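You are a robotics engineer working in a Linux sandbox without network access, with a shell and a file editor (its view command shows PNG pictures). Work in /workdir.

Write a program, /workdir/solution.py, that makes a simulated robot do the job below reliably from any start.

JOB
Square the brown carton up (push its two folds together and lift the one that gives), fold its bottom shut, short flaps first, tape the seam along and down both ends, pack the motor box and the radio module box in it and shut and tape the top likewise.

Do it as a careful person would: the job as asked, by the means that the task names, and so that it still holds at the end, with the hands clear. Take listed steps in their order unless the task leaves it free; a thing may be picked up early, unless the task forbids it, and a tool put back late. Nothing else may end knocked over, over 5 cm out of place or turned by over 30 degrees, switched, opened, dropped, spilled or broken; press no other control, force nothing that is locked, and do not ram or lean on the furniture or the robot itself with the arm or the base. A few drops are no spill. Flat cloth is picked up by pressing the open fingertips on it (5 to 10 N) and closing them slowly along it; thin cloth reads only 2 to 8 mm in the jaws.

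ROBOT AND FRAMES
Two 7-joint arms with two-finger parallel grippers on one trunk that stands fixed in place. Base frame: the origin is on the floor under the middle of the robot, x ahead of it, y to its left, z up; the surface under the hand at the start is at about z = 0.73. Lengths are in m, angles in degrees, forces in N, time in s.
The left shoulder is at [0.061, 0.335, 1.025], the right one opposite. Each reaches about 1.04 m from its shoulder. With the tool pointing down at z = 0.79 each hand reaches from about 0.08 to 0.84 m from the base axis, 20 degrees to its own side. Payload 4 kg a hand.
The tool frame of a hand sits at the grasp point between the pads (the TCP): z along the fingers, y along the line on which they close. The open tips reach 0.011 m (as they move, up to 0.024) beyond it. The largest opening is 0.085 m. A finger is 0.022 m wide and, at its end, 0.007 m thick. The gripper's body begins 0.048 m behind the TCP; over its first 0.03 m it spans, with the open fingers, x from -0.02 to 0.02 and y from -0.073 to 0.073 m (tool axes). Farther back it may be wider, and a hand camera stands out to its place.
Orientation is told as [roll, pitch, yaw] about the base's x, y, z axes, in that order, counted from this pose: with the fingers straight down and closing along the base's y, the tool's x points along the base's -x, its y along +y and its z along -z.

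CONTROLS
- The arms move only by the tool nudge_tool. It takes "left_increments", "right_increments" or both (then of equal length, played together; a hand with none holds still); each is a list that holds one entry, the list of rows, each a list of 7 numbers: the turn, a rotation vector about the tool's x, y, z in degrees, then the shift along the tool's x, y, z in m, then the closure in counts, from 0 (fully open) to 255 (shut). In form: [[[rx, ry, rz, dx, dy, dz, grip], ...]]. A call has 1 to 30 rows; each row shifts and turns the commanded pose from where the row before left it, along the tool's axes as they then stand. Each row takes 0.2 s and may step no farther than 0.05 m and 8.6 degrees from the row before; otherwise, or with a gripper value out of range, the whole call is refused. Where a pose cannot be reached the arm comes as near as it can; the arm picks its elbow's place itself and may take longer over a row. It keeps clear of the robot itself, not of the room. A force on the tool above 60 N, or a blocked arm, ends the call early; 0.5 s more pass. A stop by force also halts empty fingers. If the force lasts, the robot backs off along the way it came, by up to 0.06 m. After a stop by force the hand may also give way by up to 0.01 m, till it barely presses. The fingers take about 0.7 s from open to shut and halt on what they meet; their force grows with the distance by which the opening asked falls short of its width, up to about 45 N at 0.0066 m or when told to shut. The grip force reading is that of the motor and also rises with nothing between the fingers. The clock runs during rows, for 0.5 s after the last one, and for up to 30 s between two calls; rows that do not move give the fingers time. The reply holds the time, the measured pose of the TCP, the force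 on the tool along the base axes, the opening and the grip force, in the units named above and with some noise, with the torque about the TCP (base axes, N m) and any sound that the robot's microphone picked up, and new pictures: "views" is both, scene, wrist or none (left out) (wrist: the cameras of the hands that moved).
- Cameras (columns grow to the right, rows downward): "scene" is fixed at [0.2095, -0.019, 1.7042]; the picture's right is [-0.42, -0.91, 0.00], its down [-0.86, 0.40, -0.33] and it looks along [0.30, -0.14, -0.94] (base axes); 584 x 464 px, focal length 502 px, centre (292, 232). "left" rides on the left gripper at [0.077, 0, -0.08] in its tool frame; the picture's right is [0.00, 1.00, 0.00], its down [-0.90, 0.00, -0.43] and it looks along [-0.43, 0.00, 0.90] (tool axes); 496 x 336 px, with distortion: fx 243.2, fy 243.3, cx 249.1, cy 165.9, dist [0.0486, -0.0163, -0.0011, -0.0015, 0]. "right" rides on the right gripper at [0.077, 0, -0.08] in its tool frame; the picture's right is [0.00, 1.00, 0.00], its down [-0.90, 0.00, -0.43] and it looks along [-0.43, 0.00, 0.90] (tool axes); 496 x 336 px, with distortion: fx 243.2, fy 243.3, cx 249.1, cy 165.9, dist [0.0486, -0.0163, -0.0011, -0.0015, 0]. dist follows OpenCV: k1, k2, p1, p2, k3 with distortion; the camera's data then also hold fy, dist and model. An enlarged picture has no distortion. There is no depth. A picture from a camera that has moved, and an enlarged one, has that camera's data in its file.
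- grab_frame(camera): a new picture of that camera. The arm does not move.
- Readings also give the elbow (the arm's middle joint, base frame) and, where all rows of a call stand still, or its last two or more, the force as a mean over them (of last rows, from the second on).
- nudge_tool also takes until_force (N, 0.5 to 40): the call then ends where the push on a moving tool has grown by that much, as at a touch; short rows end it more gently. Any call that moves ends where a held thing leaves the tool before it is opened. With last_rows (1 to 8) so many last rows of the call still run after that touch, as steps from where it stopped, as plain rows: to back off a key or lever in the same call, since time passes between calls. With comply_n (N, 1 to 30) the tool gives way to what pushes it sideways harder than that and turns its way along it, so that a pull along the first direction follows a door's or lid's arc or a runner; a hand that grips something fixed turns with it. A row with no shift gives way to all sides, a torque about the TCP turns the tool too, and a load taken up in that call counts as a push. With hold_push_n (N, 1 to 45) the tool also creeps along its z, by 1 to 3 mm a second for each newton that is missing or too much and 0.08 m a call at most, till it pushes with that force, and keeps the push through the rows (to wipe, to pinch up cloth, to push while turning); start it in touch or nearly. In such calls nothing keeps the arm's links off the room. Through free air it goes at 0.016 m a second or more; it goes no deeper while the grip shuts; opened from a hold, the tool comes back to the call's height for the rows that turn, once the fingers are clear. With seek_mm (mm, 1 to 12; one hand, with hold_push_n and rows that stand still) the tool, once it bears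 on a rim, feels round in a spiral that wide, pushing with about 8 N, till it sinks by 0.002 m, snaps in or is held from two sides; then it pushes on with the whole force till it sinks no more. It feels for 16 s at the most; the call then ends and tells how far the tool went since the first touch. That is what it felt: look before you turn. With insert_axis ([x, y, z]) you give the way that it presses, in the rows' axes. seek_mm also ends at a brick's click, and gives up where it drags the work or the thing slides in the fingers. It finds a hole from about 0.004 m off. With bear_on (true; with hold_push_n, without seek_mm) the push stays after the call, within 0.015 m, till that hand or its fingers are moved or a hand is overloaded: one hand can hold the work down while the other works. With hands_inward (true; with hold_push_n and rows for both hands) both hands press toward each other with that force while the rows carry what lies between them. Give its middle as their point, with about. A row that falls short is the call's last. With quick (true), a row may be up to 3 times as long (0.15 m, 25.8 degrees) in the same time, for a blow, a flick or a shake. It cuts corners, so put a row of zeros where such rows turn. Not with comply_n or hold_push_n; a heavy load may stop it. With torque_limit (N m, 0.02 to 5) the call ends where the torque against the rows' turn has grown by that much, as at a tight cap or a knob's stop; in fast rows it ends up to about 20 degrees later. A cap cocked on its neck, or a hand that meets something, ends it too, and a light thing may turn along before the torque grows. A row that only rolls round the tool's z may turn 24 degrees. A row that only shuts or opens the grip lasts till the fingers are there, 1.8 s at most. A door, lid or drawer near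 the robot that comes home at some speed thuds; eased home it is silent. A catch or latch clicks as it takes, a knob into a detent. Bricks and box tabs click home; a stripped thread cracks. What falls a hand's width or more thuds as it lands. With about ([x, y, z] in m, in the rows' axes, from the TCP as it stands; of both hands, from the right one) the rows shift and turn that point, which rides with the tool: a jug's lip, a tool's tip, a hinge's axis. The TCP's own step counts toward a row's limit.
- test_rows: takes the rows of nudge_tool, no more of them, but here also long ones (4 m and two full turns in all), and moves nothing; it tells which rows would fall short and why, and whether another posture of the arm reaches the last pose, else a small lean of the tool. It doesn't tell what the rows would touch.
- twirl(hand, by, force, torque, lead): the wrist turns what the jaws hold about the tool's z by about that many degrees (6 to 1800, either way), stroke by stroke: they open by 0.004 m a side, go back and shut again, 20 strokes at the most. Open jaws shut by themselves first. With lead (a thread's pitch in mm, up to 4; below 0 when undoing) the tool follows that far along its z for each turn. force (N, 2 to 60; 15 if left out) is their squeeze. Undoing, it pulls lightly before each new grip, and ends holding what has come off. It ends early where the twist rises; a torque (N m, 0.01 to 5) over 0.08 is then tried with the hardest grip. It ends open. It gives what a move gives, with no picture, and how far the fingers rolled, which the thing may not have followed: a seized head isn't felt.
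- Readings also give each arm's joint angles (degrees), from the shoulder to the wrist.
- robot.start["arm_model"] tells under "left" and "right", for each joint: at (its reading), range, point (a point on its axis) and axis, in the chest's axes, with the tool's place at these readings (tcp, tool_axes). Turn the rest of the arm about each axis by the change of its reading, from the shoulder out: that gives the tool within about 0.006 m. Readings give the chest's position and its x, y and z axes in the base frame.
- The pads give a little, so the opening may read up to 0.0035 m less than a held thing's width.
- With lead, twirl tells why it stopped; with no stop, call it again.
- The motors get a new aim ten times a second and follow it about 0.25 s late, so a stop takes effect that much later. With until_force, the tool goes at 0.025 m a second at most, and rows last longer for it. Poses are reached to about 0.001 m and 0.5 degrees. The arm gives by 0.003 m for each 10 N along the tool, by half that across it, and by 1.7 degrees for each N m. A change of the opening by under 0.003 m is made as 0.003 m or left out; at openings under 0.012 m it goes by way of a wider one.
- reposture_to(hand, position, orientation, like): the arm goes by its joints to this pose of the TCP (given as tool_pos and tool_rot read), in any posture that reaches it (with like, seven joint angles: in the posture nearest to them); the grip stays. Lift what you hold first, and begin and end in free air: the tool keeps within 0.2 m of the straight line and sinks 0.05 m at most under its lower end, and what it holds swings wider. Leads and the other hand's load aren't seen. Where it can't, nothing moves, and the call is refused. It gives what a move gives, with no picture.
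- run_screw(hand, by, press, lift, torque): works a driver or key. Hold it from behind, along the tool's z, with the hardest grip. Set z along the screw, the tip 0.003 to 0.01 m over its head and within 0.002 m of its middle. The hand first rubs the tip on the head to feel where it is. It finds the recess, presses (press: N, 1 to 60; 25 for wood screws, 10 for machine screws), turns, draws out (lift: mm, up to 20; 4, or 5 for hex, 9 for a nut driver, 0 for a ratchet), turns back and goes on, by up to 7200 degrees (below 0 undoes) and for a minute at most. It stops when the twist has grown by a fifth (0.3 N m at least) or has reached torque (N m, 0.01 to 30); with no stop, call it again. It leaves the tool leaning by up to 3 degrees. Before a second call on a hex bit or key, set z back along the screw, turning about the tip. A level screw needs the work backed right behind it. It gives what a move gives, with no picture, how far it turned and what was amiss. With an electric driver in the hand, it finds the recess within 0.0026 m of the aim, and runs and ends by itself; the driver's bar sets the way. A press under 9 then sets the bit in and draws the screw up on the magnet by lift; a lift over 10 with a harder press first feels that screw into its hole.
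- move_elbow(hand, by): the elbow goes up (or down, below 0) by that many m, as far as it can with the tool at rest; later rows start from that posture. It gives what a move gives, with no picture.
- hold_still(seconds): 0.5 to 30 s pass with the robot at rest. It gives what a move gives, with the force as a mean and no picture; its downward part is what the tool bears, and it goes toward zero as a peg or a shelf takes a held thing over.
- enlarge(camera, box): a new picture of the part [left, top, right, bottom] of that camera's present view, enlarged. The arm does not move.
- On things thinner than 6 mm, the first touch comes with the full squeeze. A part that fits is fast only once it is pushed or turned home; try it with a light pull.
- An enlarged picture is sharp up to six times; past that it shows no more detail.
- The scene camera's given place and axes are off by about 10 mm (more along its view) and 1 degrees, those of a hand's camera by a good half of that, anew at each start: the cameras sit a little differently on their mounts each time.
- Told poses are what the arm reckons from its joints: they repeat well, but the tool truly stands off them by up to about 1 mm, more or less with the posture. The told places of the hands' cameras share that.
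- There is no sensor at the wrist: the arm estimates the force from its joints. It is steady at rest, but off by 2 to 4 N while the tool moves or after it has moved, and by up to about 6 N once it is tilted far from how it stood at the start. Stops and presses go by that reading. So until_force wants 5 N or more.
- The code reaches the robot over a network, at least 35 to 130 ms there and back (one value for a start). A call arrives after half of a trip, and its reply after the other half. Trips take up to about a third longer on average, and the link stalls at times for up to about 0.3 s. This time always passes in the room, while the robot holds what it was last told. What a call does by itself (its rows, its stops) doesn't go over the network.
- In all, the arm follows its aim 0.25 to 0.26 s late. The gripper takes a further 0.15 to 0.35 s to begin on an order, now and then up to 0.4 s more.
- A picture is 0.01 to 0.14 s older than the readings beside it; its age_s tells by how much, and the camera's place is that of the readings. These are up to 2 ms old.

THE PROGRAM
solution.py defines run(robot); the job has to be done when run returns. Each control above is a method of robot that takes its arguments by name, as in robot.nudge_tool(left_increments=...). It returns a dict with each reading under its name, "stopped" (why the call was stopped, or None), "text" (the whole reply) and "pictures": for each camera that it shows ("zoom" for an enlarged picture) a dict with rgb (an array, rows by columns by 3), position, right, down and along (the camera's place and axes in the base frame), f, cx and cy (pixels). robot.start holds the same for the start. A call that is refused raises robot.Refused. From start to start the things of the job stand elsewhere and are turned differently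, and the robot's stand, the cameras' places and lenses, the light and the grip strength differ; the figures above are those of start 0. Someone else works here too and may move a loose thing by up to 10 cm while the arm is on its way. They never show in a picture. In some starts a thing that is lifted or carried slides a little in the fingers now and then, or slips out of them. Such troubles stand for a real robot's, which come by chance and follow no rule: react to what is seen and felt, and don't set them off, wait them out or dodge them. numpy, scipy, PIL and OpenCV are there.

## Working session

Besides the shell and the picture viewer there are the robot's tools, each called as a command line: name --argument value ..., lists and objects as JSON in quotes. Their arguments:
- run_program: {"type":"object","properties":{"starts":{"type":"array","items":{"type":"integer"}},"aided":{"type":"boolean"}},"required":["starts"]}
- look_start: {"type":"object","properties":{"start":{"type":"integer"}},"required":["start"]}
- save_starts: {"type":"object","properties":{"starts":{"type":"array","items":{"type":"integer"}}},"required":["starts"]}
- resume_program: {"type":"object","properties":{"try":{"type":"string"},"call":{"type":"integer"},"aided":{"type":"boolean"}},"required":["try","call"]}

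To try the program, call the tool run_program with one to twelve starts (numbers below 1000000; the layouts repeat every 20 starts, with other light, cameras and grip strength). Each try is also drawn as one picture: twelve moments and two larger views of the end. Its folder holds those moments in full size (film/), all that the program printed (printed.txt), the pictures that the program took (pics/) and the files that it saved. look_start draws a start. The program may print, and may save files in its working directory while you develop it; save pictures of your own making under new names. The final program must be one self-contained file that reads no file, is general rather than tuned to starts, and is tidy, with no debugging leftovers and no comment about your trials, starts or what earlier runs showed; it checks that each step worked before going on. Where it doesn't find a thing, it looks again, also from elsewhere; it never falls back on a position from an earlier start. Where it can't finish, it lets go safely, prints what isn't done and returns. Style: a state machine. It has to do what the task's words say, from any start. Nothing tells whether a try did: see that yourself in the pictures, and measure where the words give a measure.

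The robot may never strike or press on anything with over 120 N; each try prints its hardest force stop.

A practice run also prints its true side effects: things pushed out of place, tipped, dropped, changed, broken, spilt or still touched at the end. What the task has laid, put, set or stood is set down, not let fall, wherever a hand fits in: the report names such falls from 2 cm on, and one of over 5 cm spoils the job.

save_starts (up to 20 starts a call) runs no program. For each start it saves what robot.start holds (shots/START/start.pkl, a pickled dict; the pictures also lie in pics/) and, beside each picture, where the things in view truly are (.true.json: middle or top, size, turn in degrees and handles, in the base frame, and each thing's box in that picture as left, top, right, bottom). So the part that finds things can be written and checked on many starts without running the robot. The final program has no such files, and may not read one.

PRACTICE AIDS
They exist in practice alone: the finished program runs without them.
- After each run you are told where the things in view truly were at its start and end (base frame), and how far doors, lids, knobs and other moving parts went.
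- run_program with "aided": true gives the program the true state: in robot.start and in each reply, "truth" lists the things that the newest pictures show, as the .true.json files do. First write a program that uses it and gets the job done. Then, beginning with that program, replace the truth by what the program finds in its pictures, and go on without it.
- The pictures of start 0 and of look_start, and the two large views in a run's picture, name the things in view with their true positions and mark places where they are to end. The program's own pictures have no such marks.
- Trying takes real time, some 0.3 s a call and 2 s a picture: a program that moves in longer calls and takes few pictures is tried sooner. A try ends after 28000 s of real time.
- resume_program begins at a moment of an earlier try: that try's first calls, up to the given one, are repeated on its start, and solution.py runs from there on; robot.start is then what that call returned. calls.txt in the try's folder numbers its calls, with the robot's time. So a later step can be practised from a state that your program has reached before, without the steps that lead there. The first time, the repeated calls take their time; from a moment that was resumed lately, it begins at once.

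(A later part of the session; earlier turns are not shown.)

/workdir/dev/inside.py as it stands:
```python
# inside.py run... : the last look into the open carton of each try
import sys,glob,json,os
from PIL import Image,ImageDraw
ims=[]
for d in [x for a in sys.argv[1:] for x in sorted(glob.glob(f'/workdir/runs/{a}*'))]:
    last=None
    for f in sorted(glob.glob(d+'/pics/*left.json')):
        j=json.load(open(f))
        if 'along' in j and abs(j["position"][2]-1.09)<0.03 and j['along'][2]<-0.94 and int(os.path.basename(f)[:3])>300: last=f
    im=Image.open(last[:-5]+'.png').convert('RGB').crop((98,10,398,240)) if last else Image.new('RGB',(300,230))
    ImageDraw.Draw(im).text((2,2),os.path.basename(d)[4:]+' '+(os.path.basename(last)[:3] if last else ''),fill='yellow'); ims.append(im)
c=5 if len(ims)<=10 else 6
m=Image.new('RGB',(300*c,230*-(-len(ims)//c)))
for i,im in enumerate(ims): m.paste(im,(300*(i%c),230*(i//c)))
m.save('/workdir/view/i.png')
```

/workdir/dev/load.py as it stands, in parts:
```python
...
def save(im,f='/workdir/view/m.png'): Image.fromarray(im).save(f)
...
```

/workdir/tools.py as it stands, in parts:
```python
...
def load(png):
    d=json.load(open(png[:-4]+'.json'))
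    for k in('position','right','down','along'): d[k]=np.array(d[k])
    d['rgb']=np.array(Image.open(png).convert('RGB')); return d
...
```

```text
stand the carton bottom up
stand the carton bottom up
fold the short flaps
fold the long flaps
tape the seam
put the tape gun back
check the tape
turn the carton upright
turn the carton upright
pack the boxes
pack the boxes
pack the boxes
fold the short flaps
fold the long flaps
tape the seam
put the tape gun back
check the tape
the carton is packed and taped

start 106: the program ran to its end; ended at 976 s after 568 calls; force stops 0; side effects: none; picture: runs/100_start106/film.png
truly, at the start (base frame, m): brown carton middle [0.479, -0.089, 0.732], turned -132.0 degrees; motor box middle [0.322, 0.106, 0.75], turned 63.0 degrees; brown carton inside top [0.447, -0.061, 0.803], turned -132.0 degrees; radio module box middle [0.477, 0.125, 0.746], turned 143.0 degrees; brown carton back top flap middle [0.448, -0.249, 0.741], turned to 0.0 degrees (shut 90.0, open 0.0); brown carton back wall middle [0.385, -0.193, 0.741], turned to 178.0 degrees (shut 90.0, open 0.0); red tape gun middle [0.462, -0.431, 0.759], turned 30.0 degrees; brown carton front top flap middle [0.541, -0.144, 0.732], turned to 0.0 degrees (shut 90.0, open 0.0); brown carton left top flap middle [0.558, -0.119, 0.738], turned to 0.0 degrees (shut 90.0, open 0.0); brown carton left wall middle [0.499, -0.066, 0.738], turned to 2.0 degrees (shut 90.0, open 0.0); brown carton back bottom flap middle [0.323, -0.137, 0.741], turned to 0.0 degrees (shut 90.0, open 0.0); carton leaflet middle [0.766, -0.161, 0.863], turned -88.0 degrees; brown carton front bottom flap middle [0.416, -0.033, 0.732], turned to 0.0 degrees (shut 90.0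, open 0.0); brown carton left bottom flap middle [0.439, -0.013, 0.738], turned to 0.0 degrees (shut 90.0, open 0.0); folded orange t-shirt middle [0.39, 0.418, 0.761], turned -89.0 degrees; folded orange t-shirt middle [0.393, 0.422, 0.74], turned -91.0 degrees
truly, at the end (base frame, m): brown carton middle [0.443, 0.11, 0.78], turned 18.0 degrees; red tape gun middle [0.46, -0.43, 0.759], turned 27.0 degrees; folded orange t-shirt middle [0.39, 0.418, 0.761], turned -89.0 degrees; folded orange t-shirt middle [0.393, 0.422, 0.74], turned -91.0 degrees; brown carton front top flap middle [0.454, 0.076, 0.828], turned to 90.3 degrees (shut 90.0, open 0.0); brown carton right top flap middle [0.528, 0.062, 0.824], turned to 90.0 degrees (shut 90.0, open 0.0); brown carton left top flap middle [0.402, 0.022, 0.824], turned to 89.9 degrees (shut 90.0, open 0.0); brown carton right wall middle [0.562, 0.073, 0.78], turned to 89.5 degrees (shut 90.0, open 0.0); brown carton back top flap middle [0.477, 0.008, 0.828], turned to 90.1 degrees (shut 90.0, open 0.0); brown carton back wall middle [0.488, -0.026, 0.78], turned to 90.5 degrees (shut 90.0, open 0.0); carton leaflet middle [0.766, -0.161, 0.863], turned -88.0 degrees
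truly, parts that move: brown carton back top flap turns from 90 (shut) to 0 (open) degrees: 0 at the start, -1.4 to 90.3 on the way, 90.1 at the end; brown carton back wall turns from 90 (shut) to 0 (open) degrees: 178 at the start, 45 to 178 on the way, 90.5 at the end; brown carton front top flap turns from 90 (shut) to 0 (open) degrees: 0 at the start, -0.3 to 90.3 on the way, 90.3 at the end; brown carton left top flap turns from 90 (shut) to 0 (open) degrees: 0 at the start, 0 to 116 on the way, 89.9 at the end; brown carton left wall turns from 90 (shut) to 0 (open) degrees: 2 at the start, 2 to 135 on the way, 89.5 at the end; brown carton back bottom flap turns from 90 (shut) to 0 (open) degrees: 0 at the start, 0 to 90.3 on the way, 90 at the end; brown carton front bottom flap turns from 90 (shut) to 0 (open) degrees: 0 at the start, 0 to 90.3 on the way, 90 at the end; brown carton left bottom flap turns from 90 (shut) to 0 (open) degrees: 0 at the start, 0 to 115.2 on the way, 89.7 at the end
find the things
move the boxes out of the way
lay the flat carton ready
square the carton up
stand the carton bottom up
stand the carton bottom up
fold the short flaps
fold the long flaps
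tape the seam
put the tape gun back
check the tape
turn the carton upright
turn the carton upright
pack the boxes
pack the boxes
pack the boxes
fold the short flaps
fold the long flaps
tape the seam
put the tape gun back
check the tape
the carton is packed and taped

start 107: the program ran to its end; ended at 1030 s after 602 calls; force stops 0; side effects: none; picture: runs/100_start107/film.png
truly, at the start (base frame, m): brown carton middle [0.328, -0.105, 0.732], turned -97.0 degrees; motor box middle [0.464, 0.113, 0.75], turned 70.0 degrees; brown carton inside top [0.286, -0.1, 0.803], turned -97.0 degrees; radio module box middle [0.311, 0.097, 0.746], turned -174.0 degrees; carton leaflet middle [0.645, -0.132, 0.863], turned -89.0 degrees; brown carton back top flap middle [0.395, -0.254, 0.741], turned to 0.0 degrees (shut 90.0, open 0.0); red tape gun middle [0.518, -0.494, 0.759], turned -7.0 degrees; brown carton front top flap middle [0.411, -0.115, 0.732], turned to 0.0 degrees (shut 90.0, open 0.0); brown carton back wall middle [0.311, -0.244, 0.741], turned to 178.0 degrees (shut 90.0, open 0.0); brown carton left top flap middle [0.411, -0.085, 0.738], turned to 0.0 degrees (shut 90.0, open 0.0); brown carton left wall middle [0.332, -0.075, 0.738], turned to 2.0 degrees (shut 90.0, open 0.0); brown carton right bottom flap middle [0.228, -0.264, 0.734], turned to -0.0 degrees (shut 90.0, open 0.0); brown carton back bottom flap middle [0.228, -0.234, 0.741], turned to 0.0 degrees (shut 90.0, open 0.0); brown carton left bottom flap middle [0.252, -0.066, 0.738], turned to 0.0 degrees (shut 90.0, open 0.0); brown carton front bottom flap middle [0.245, -0.095, 0.732], turned to 0.0 degrees (shut 90.0, open 0.0); folded orange t-shirt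 middle [0.39, 0.418, 0.761], turned -89.0 degrees
truly, at the end (base frame, m): brown carton middle [0.416, 0.242, 0.78], turned 5.0 degrees; brown carton front top flap middle [0.419, 0.207, 0.828], turned to 90.3 degrees (shut 90.0, open 0.0); brown carton right top flap middle [0.489, 0.176, 0.824], turned to 89.9 degrees (shut 90.0, open 0.0); folded orange t-shirt middle [0.39, 0.418, 0.761], turned -89.0 degrees; brown carton left top flap middle [0.357, 0.166, 0.824], turned to 89.9 degrees (shut 90.0, open 0.0); folded orange t-shirt middle [0.393, 0.422, 0.74], turned -91.0 degrees; brown carton back top flap middle [0.427, 0.135, 0.828], turned to 90.1 degrees (shut 90.0, open 0.0); red tape gun middle [0.521, -0.491, 0.759], turned -7.0 degrees; brown carton right wall middle [0.524, 0.179, 0.78], turned to 88.9 degrees (shut 90.0, open 0.0); brown carton front bottom flap middle [0.419, 0.207, 0.732], turned to 90.0 degrees (shut 90.0, open 0.0); brown carton left wall middle [0.321, 0.162, 0.78], turned to 88.9 degrees (shut 90.0, open 0.0); brown carton back wall middle [0.43, 0.099, 0.78], turned to 91.1 degrees (shut 90.0, open 0.0); carton leaflet middle [0.645, -0.132, 0.863], turned -89.0 degrees
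truly, parts that move: brown carton back top flap turns from 90 (shut) to 0 (open) degrees: 0 at the start, -0.8 to 90.3 on the way, 90.1 at the end; brown carton front top flap turns from 90 (shut) to 0 (open) degrees: 0 at the start, 0 to 90.3 on the way, 90.3 at the end; brown carton back wall turns from 90 (shut) to 0 (open) degrees: 178 at the start, 45 to 178 on the way, 91.1 at the end; brown carton left top flap turns from 90 (shut) to 0 (open) degrees: 0 at the start, 0 to 116 on the way, 89.9 at the end; brown carton left wall turns from 90 (shut) to 0 (open) degrees: 2 at the start, 2 to 135 on the way, 88.9 at the end; brown carton right bottom flap turns from 90 (shut) to 0 (open) degrees: -0 at the start, -0 to 121.4 on the way, 89.7 at the end; brown carton back bottom flap turns from 90 (shut) to 0 (open) degrees: 0 at the start, -0.5 to 90.3 on the way, 90 at the end; brown carton left bottom flap turns from 90 (shut) to 0 (open) degrees: 0 at the start, 0 to 112.1 on the way, 89.7 at the end
find the things
move the boxes out of the way
lay the flat carton ready
square the carton up
stand the carton bottom up
stand the carton bottom up
fold the short flaps
fold the long flaps
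tape the seam
put the tape gun back
check the tape
turn the carton upright
turn the carton upright
pack the boxes
pack the boxes
pack the boxes
fold the short flaps
fold the long flaps
tape the seam
put the tape gun back
check the tape
the carton is packed and taped

start 108: the program ran to its end; ended at 1067 s after 611 calls; force stops 0; side effects: none; picture: runs/100_start108/film.png
truly, at the start (base frame, m): brown carton middle [0.369, -0.286, 0.732], turned -56.0 degrees; motor box middle [0.313, -0.011, 0.75], turned 163.0 degrees; brown carton inside top [0.334, -0.31, 0.803], turned -56.0 degrees; radio module box middle [0.475, 0.04, 0.746], turned 114.0 degrees; red tape gun middle [0.519, -0.647, 0.759], turned -4.0 degrees; brown carton back bottom flap middle [0.378, -0.449, 0.741], turned to 0.0 degrees (shut 90.0, open 0.0); brown carton back wall middle [0.447, -0.402, 0.741], turned to 178.0 degrees (shut 90.0, open 0.0); brown carton left top flap middle [0.418, -0.216, 0.738], turned to 0.0 degrees (shut 90.0, open 0.0); brown carton back top flap middle [0.517, -0.355, 0.741], turned to 0.0 degrees (shut 90.0, open 0.0); brown carton front top flap middle [0.438, -0.239, 0.732], turned to 0.0 degrees (shut 90.0, open 0.0); brown carton left wall middle [0.352, -0.261, 0.738], turned to 2.0 degrees (shut 90.0, open 0.0); folded orange t-shirt middle [0.44, 0.268, 0.761], turned -89.0 degrees; brown carton left bottom flap middle [0.286, -0.306, 0.738], turned to 0.0 degrees (shut 90.0, open 0.0); brown carton front bottom flap middle [0.299, -0.333, 0.732], turned to 0.0 degrees (shut 90.0, open 0.0)
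truly, at the end (base frame, m): brown carton middle [0.429, -0.041, 0.78], turned 16.0 degrees; folded orange t-shirt middle [0.44, 0.268, 0.761], turned -89.0 degrees; brown carton back top flap middle [0.46, -0.144, 0.828], turned to 90.1 degrees (shut 90.0, open 0.0); brown carton back wall middle [0.469, -0.178, 0.78], turned to 90.7 degrees (shut 90.0, open 0.0); brown carton left top flap middle [0.385, -0.127, 0.824], turned to 89.9 degrees (shut 90.0, open 0.0); brown carton right top flap middle [0.513, -0.092, 0.824], turned to 89.9 degrees (shut 90.0, open 0.0); brown carton front top flap middle [0.439, -0.075, 0.828], turned to 90.3 degrees (shut 90.0, open 0.0); brown carton left wall middle [0.351, -0.137, 0.78], turned to 89.3 degrees (shut 90.0, open 0.0); carton leaflet middle [0.729, -0.196, 0.863], turned -93.0 degrees; brown carton right wall middle [0.547, -0.082, 0.78], turned to 89.3 degrees (shut 90.0, open 0.0); red tape gun middle [0.518, -0.648, 0.759], turned -4.0 degrees; brown carton front bottom flap middle [0.439, -0.075, 0.732], turned to 90.0 degrees (shut 90.0, open 0.0)
truly, parts that move: brown carton back bottom flap turns from 90 (shut) to 0 (open) degrees: 0 at the start, 0 to 90.3 on the way, 90 at the end; brown carton back wall turns from 90 (shut) to 0 (open) degrees: 178 at the start, 45 to 178 on the way, 90.7 at the end; brown carton left top flap turns from 90 (shut) to 0 (open) degrees: 0 at the start, 0 to 115.6 on the way, 89.9 at the end; brown carton back top flap turns from 90 (shut) to 0 (open) degrees: 0 at the start, -0.8 to 90.3 on the way, 90.1 at the end; brown carton front top flap turns from 90 (shut) to 0 (open) degrees: 0 at the start, -0.5 to 90.3 on the way, 90.3 at the end; brown carton left wall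 turns from 90 (shut) to 0 (open) degrees: 2 at the start, 2 to 135 on the way, 89.3 at the end; brown carton left bottom flap turns from 90 (shut) to 0 (open) degrees: 0 at the start, 0 to 113.1 on the way, 89.7 at the end; brown carton front bottom flap turns from 90 (shut) to 0 (open) degrees: 0 at the start, 0 to 90.3 on the way, 90 at the end
find the things
move the boxes out of the way
lay the flat carton ready
square the carton up
stand the carton bottom up
stand the carton bottom up
fold the short flaps
fold the long flaps
tape the seam
put the tape gun back
check the tape
turn the carton upright
turn the carton upright
pack the boxes
pack the boxes
pack the boxes
fold the short flaps
fold the long flaps
tape the seam
put the tape gun back
check the tape
the carton is packed and taped

start 109: the program ran to its end; ended at 1167 s after 680 calls; force stops 0; side effects: none; picture: runs/100_start109/film.png
truly, at the start (base frame, m): brown carton middle [0.475, 0.038, 0.732], turned -99.0 degrees; motor box middle [0.573, 0.195, 0.75], turned -92.0 degrees; brown carton inside top [0.434, 0.045, 0.803], turned -99.0 degrees; radio module box middle [0.464, 0.263, 0.746], turned -168.0 degrees; folded orange t-shirt middle [0.54, 0.468, 0.761], turned -89.0 degrees; brown carton back top flap middle [0.535, -0.114, 0.741], turned to 0.0 degrees (shut 90.0, open 0.0); brown carton back wall middle [0.452, -0.1, 0.741], turned to 178.0 degrees (shut 90.0, open 0.0); folded orange t-shirt middle [0.543, 0.472, 0.74], turned -91.0 degrees; brown carton back bottom flap middle [0.369, -0.086, 0.741], turned to 0.0 degrees (shut 90.0, open 0.0); brown carton right bottom flap middle [0.368, -0.117, 0.734], turned to -0.0 degrees (shut 90.0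, open 0.0); brown carton front top flap middle [0.558, 0.024, 0.732], turned to 0.0 degrees (shut 90.0, open 0.0); brown carton left top flap middle [0.559, 0.055, 0.738], turned to 0.0 degrees (shut 90.0, open 0.0); brown carton left wall middle [0.48, 0.068, 0.738], turned to 2.0 degrees (shut 90.0, open 0.0); brown carton front bottom flap middle [0.392, 0.052, 0.732], turned to 0.0 degrees (shut 90.0, open 0.0); brown carton left bottom flap middle [0.401, 0.081, 0.738], turned to 0.0 degrees (shut 90.0, open 0.0); red tape gun middle [0.573, -0.448, 0.759], turned 9.0 degrees
truly, at the end (base frame, m): brown carton middle [0.476, 0.133, 0.78], turned 15.0 degrees; folded orange t-shirt middle [0.54, 0.468, 0.761], turned -89.0 degrees; red tape gun middle [0.574, -0.445, 0.759], turned 8.0 degrees; folded orange t-shirt middle [0.543, 0.472, 0.74], turned -91.0 degrees; brown carton front top flap middle [0.485, 0.098, 0.828], turned to 90.3 degrees (shut 90.0, open 0.0); brown carton right top flap middle [0.56, 0.08, 0.824], turned to 89.9 degrees (shut 90.0, open 0.0); brown carton left top flap middle [0.432, 0.047, 0.824], turned to 89.9 degrees (shut 90.0, open 0.0); brown carton back top flap middle [0.507, 0.029, 0.828], turned to 90.1 degrees (shut 90.0, open 0.0); brown carton right wall middle [0.595, 0.09, 0.78], turned to 88.6 degrees (shut 90.0, open 0.0); brown carton front bottom flap middle [0.485, 0.098, 0.732], turned to 90.0 degrees (shut 90.0, open 0.0); brown carton left wall middle [0.398, 0.037, 0.78], turned to 88.6 degrees (shut 90.0, open 0.0)
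truly, parts that move: brown carton back top flap turns from 90 (shut) to 0 (open) degrees: 0 at the start, 0 to 90.3 on the way, 90.1 at the end; brown carton back wall turns from 90 (shut) to 0 (open) degrees: 178 at the start, 45 to 178 on the way, 91.4 at the end; brown carton back bottom flap turns from 90 (shut) to 0 (open) degrees: 0 at the start, 0 to 90.3 on the way, 90 at the end; brown carton right bottom flap turns from 90 (shut) to 0 (open) degrees: -0 at the start, -0 to 117.3 on the way, 89.7 at the end; brown carton front top flap turns from 90 (shut) to 0 (open) degrees: 0 at the start, 0 to 90.3 on the way, 90.3 at the end; brown carton left top flap turns from 90 (shut) to 0 (open) degrees: 0 at the start, 0 to 114.9 on the way, 89.9 at the end; brown carton left wall turns from 90 (shut) to 0 (open) degrees: 2 at the start, 2 to 135 on the way, 88.6 at the end; brown carton front bottom flap turns from 90 (shut) to 0 (open) degrees: 0 at the start, 0 to 90.3 on the way, 90 at the end
find the things
move the boxes out of the way
setback: a thing slipped out of the fingers
move the boxes out of the way
setback: the motor box has moved
move the boxes out of the way
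lay the flat carton ready
square the carton up
stand the carton bottom up
stand the carton bottom up
fold the short flaps
fold the long flaps
tape the seam
put the tape gun back
check the tape
turn the carton upright
turn the carton upright
pack the boxes
pack the boxes
setback: a thing slipped out of the fingers
pack the boxes
pack the boxes
fold the short flaps
fold the long flaps
tape the seam
put the tape gun back
check the tape
the carton is packed and taped
```

```bash
cd /workdir && python3 dev/ends.py 0.59 100 && python3 dev/inside.py 100 && cmp solution.py runs/100_start100/solution.py && echo same && grep -il "thud" runs/100_*/calls.txt runs/099_*/calls.txt
```

```text
(1552, 735) ['100_start107']
same
```

View /workdir/view/m.png

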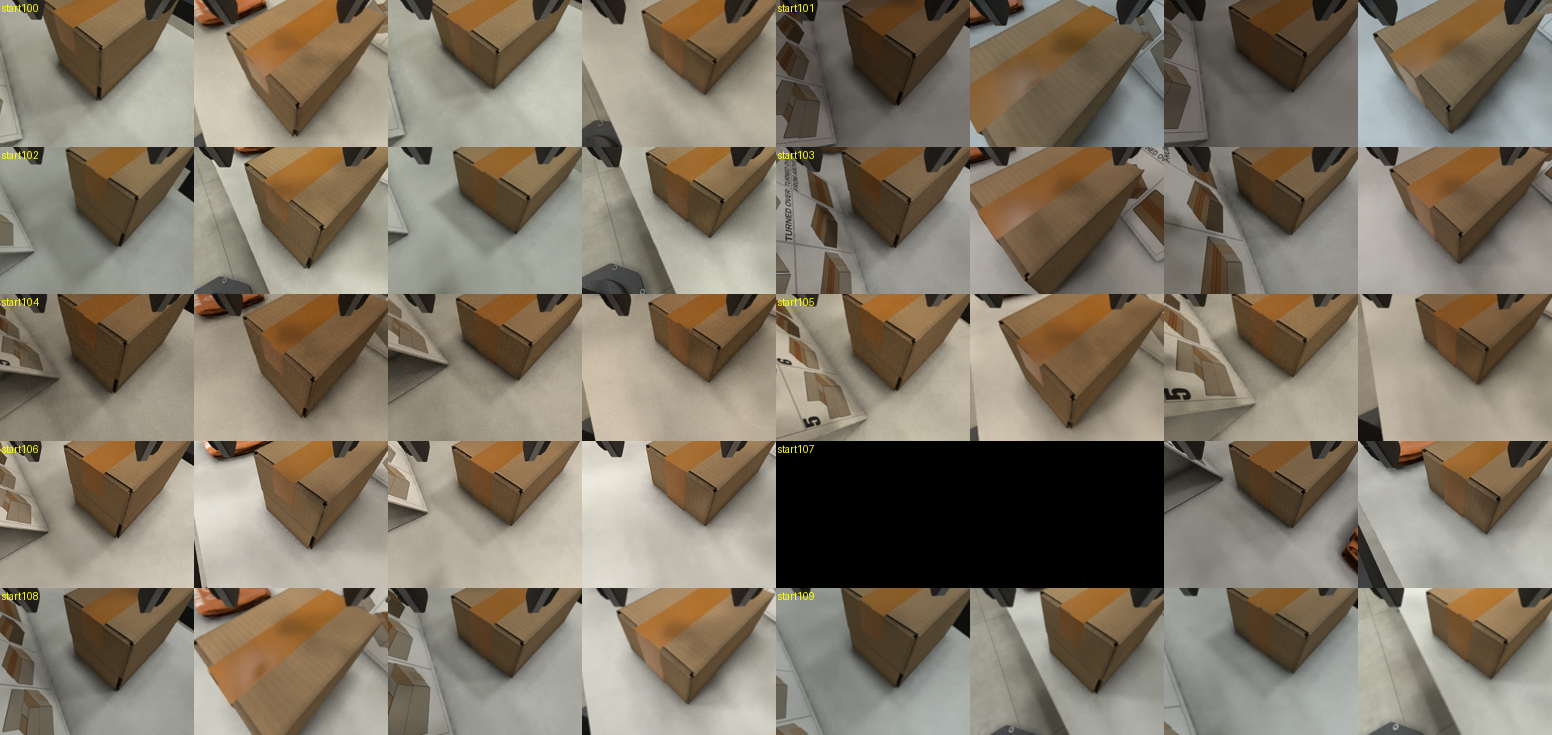

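View /workdir/view/i.png

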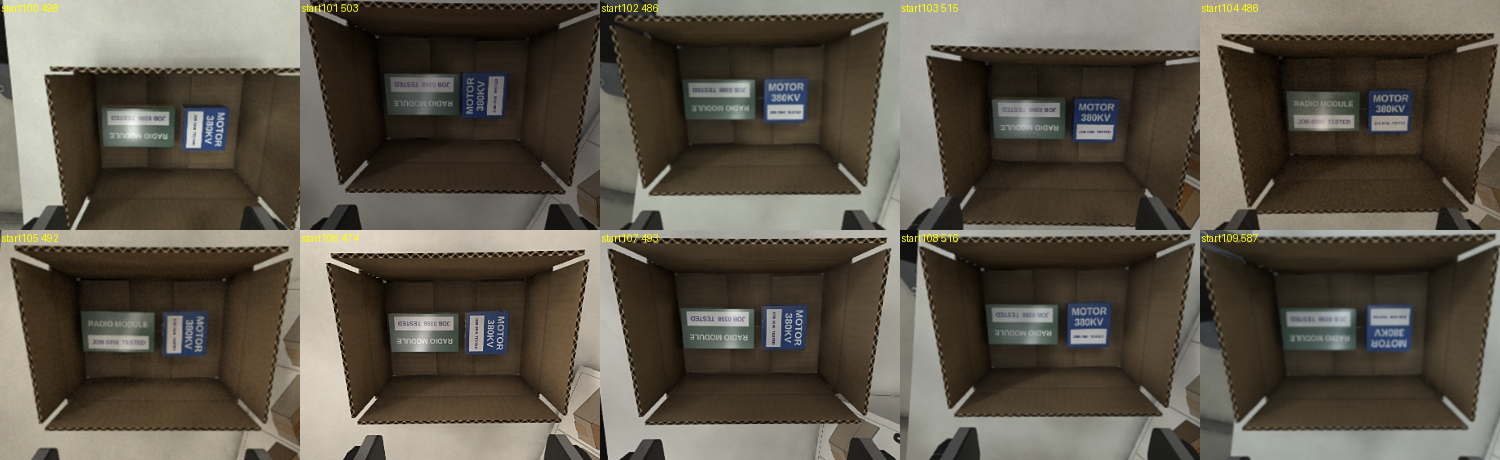

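View /workdir/runs/100_start109/film.png

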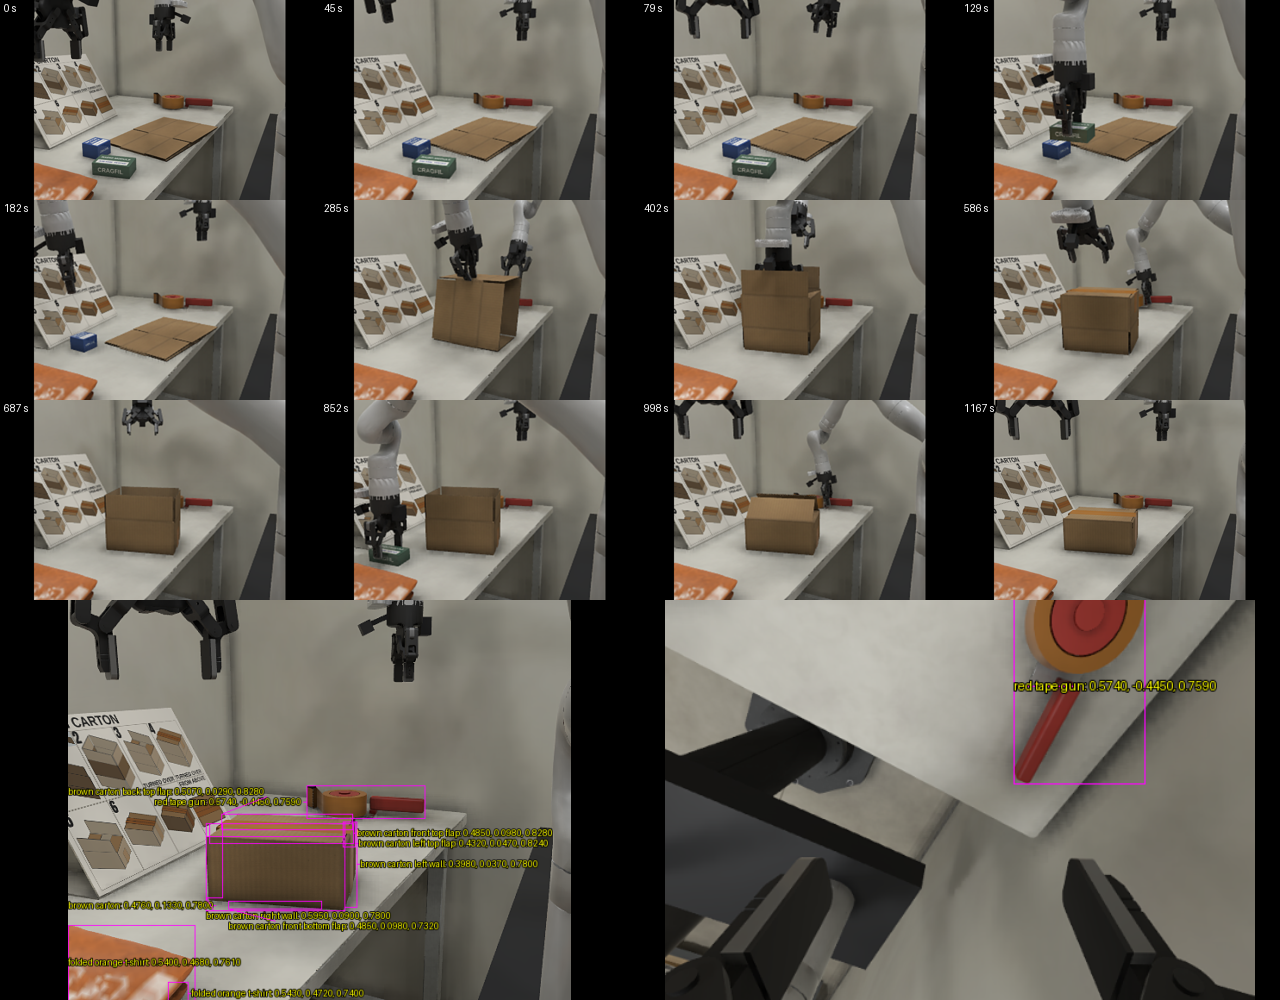

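```bash
cd /workdir && python3 - <<'E'
import glob,json
from PIL import Image,ImageDraw,ImageOps
items=[]
# 107: pictures at bottom check height
for f in sorted(glob.glob('runs/100_start107/pics/*.json')):
    j=json.load(open(f))
    if 'along' in j and 'scene' not in f and abs(j['position'][2]-1.033)<0.015 and abs(j['along'][2]+0.77)<0.02:
        items.append(f[:-5]+'.png'); print(f,j['position'],j['along'])
items=items[-2:]
for s in (107,101,103,108):
    items.append(sorted(glob.glob(f'runs/100_start{s}/pics/*_right.png'))[-1])
im=Image.new('RGB',(3*496,2*336))
for i,f in enumerate(items):
    p=ImageOps.autocontrast(Image.open(f).convert('RGB').rotate(180),preserve_tone=True)
    ImageDraw.Draw(p).text((4,4),f[9:],fill='yellow')
    im.paste(p,((i%3)*496,(i//3)*336))
im.save('view/c.png')
E
```

```text
runs/100_start107/pics/361_left.json [0.6329, 0.2946, 1.032] [-0.4184, -0.4798, -0.7712]
runs/100_start107/pics/362_right.json [0.2252, 0.0529, 1.0323] [0.4247, 0.4749, -0.7708]
```

View /workdir/view/c.png

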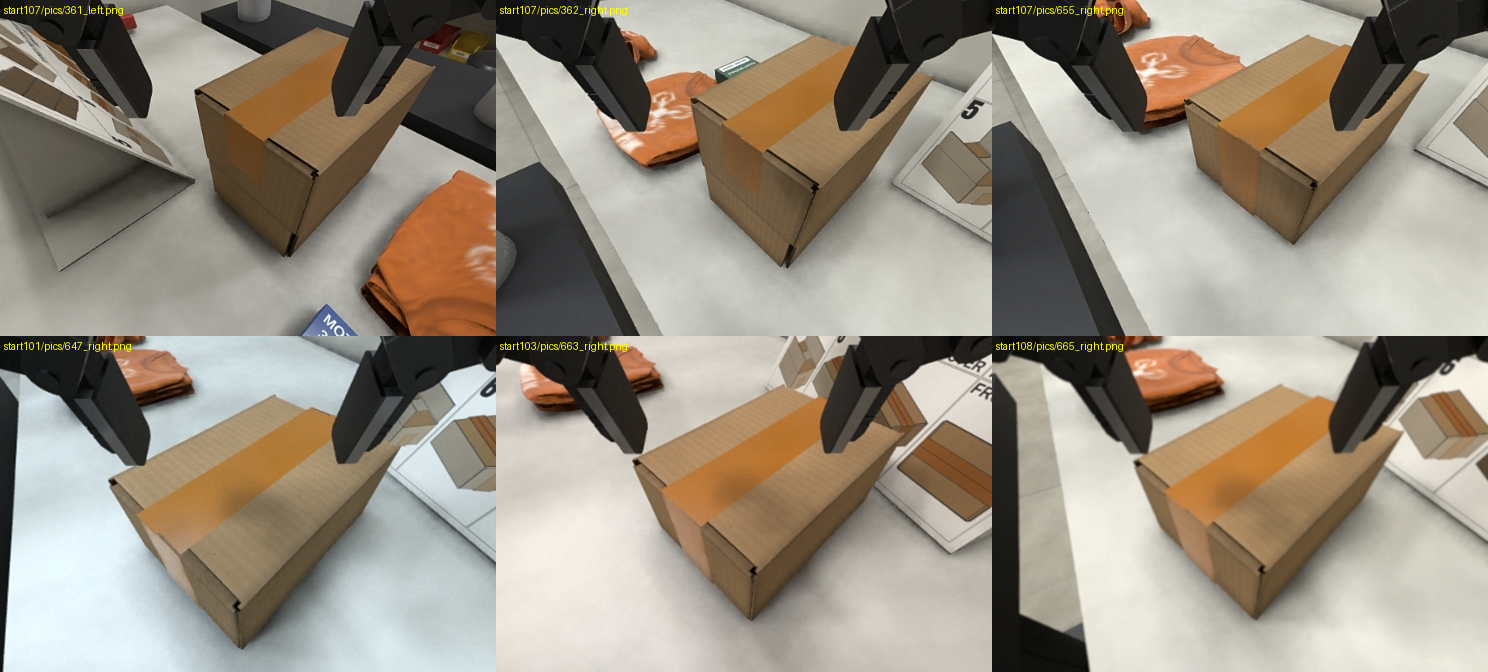

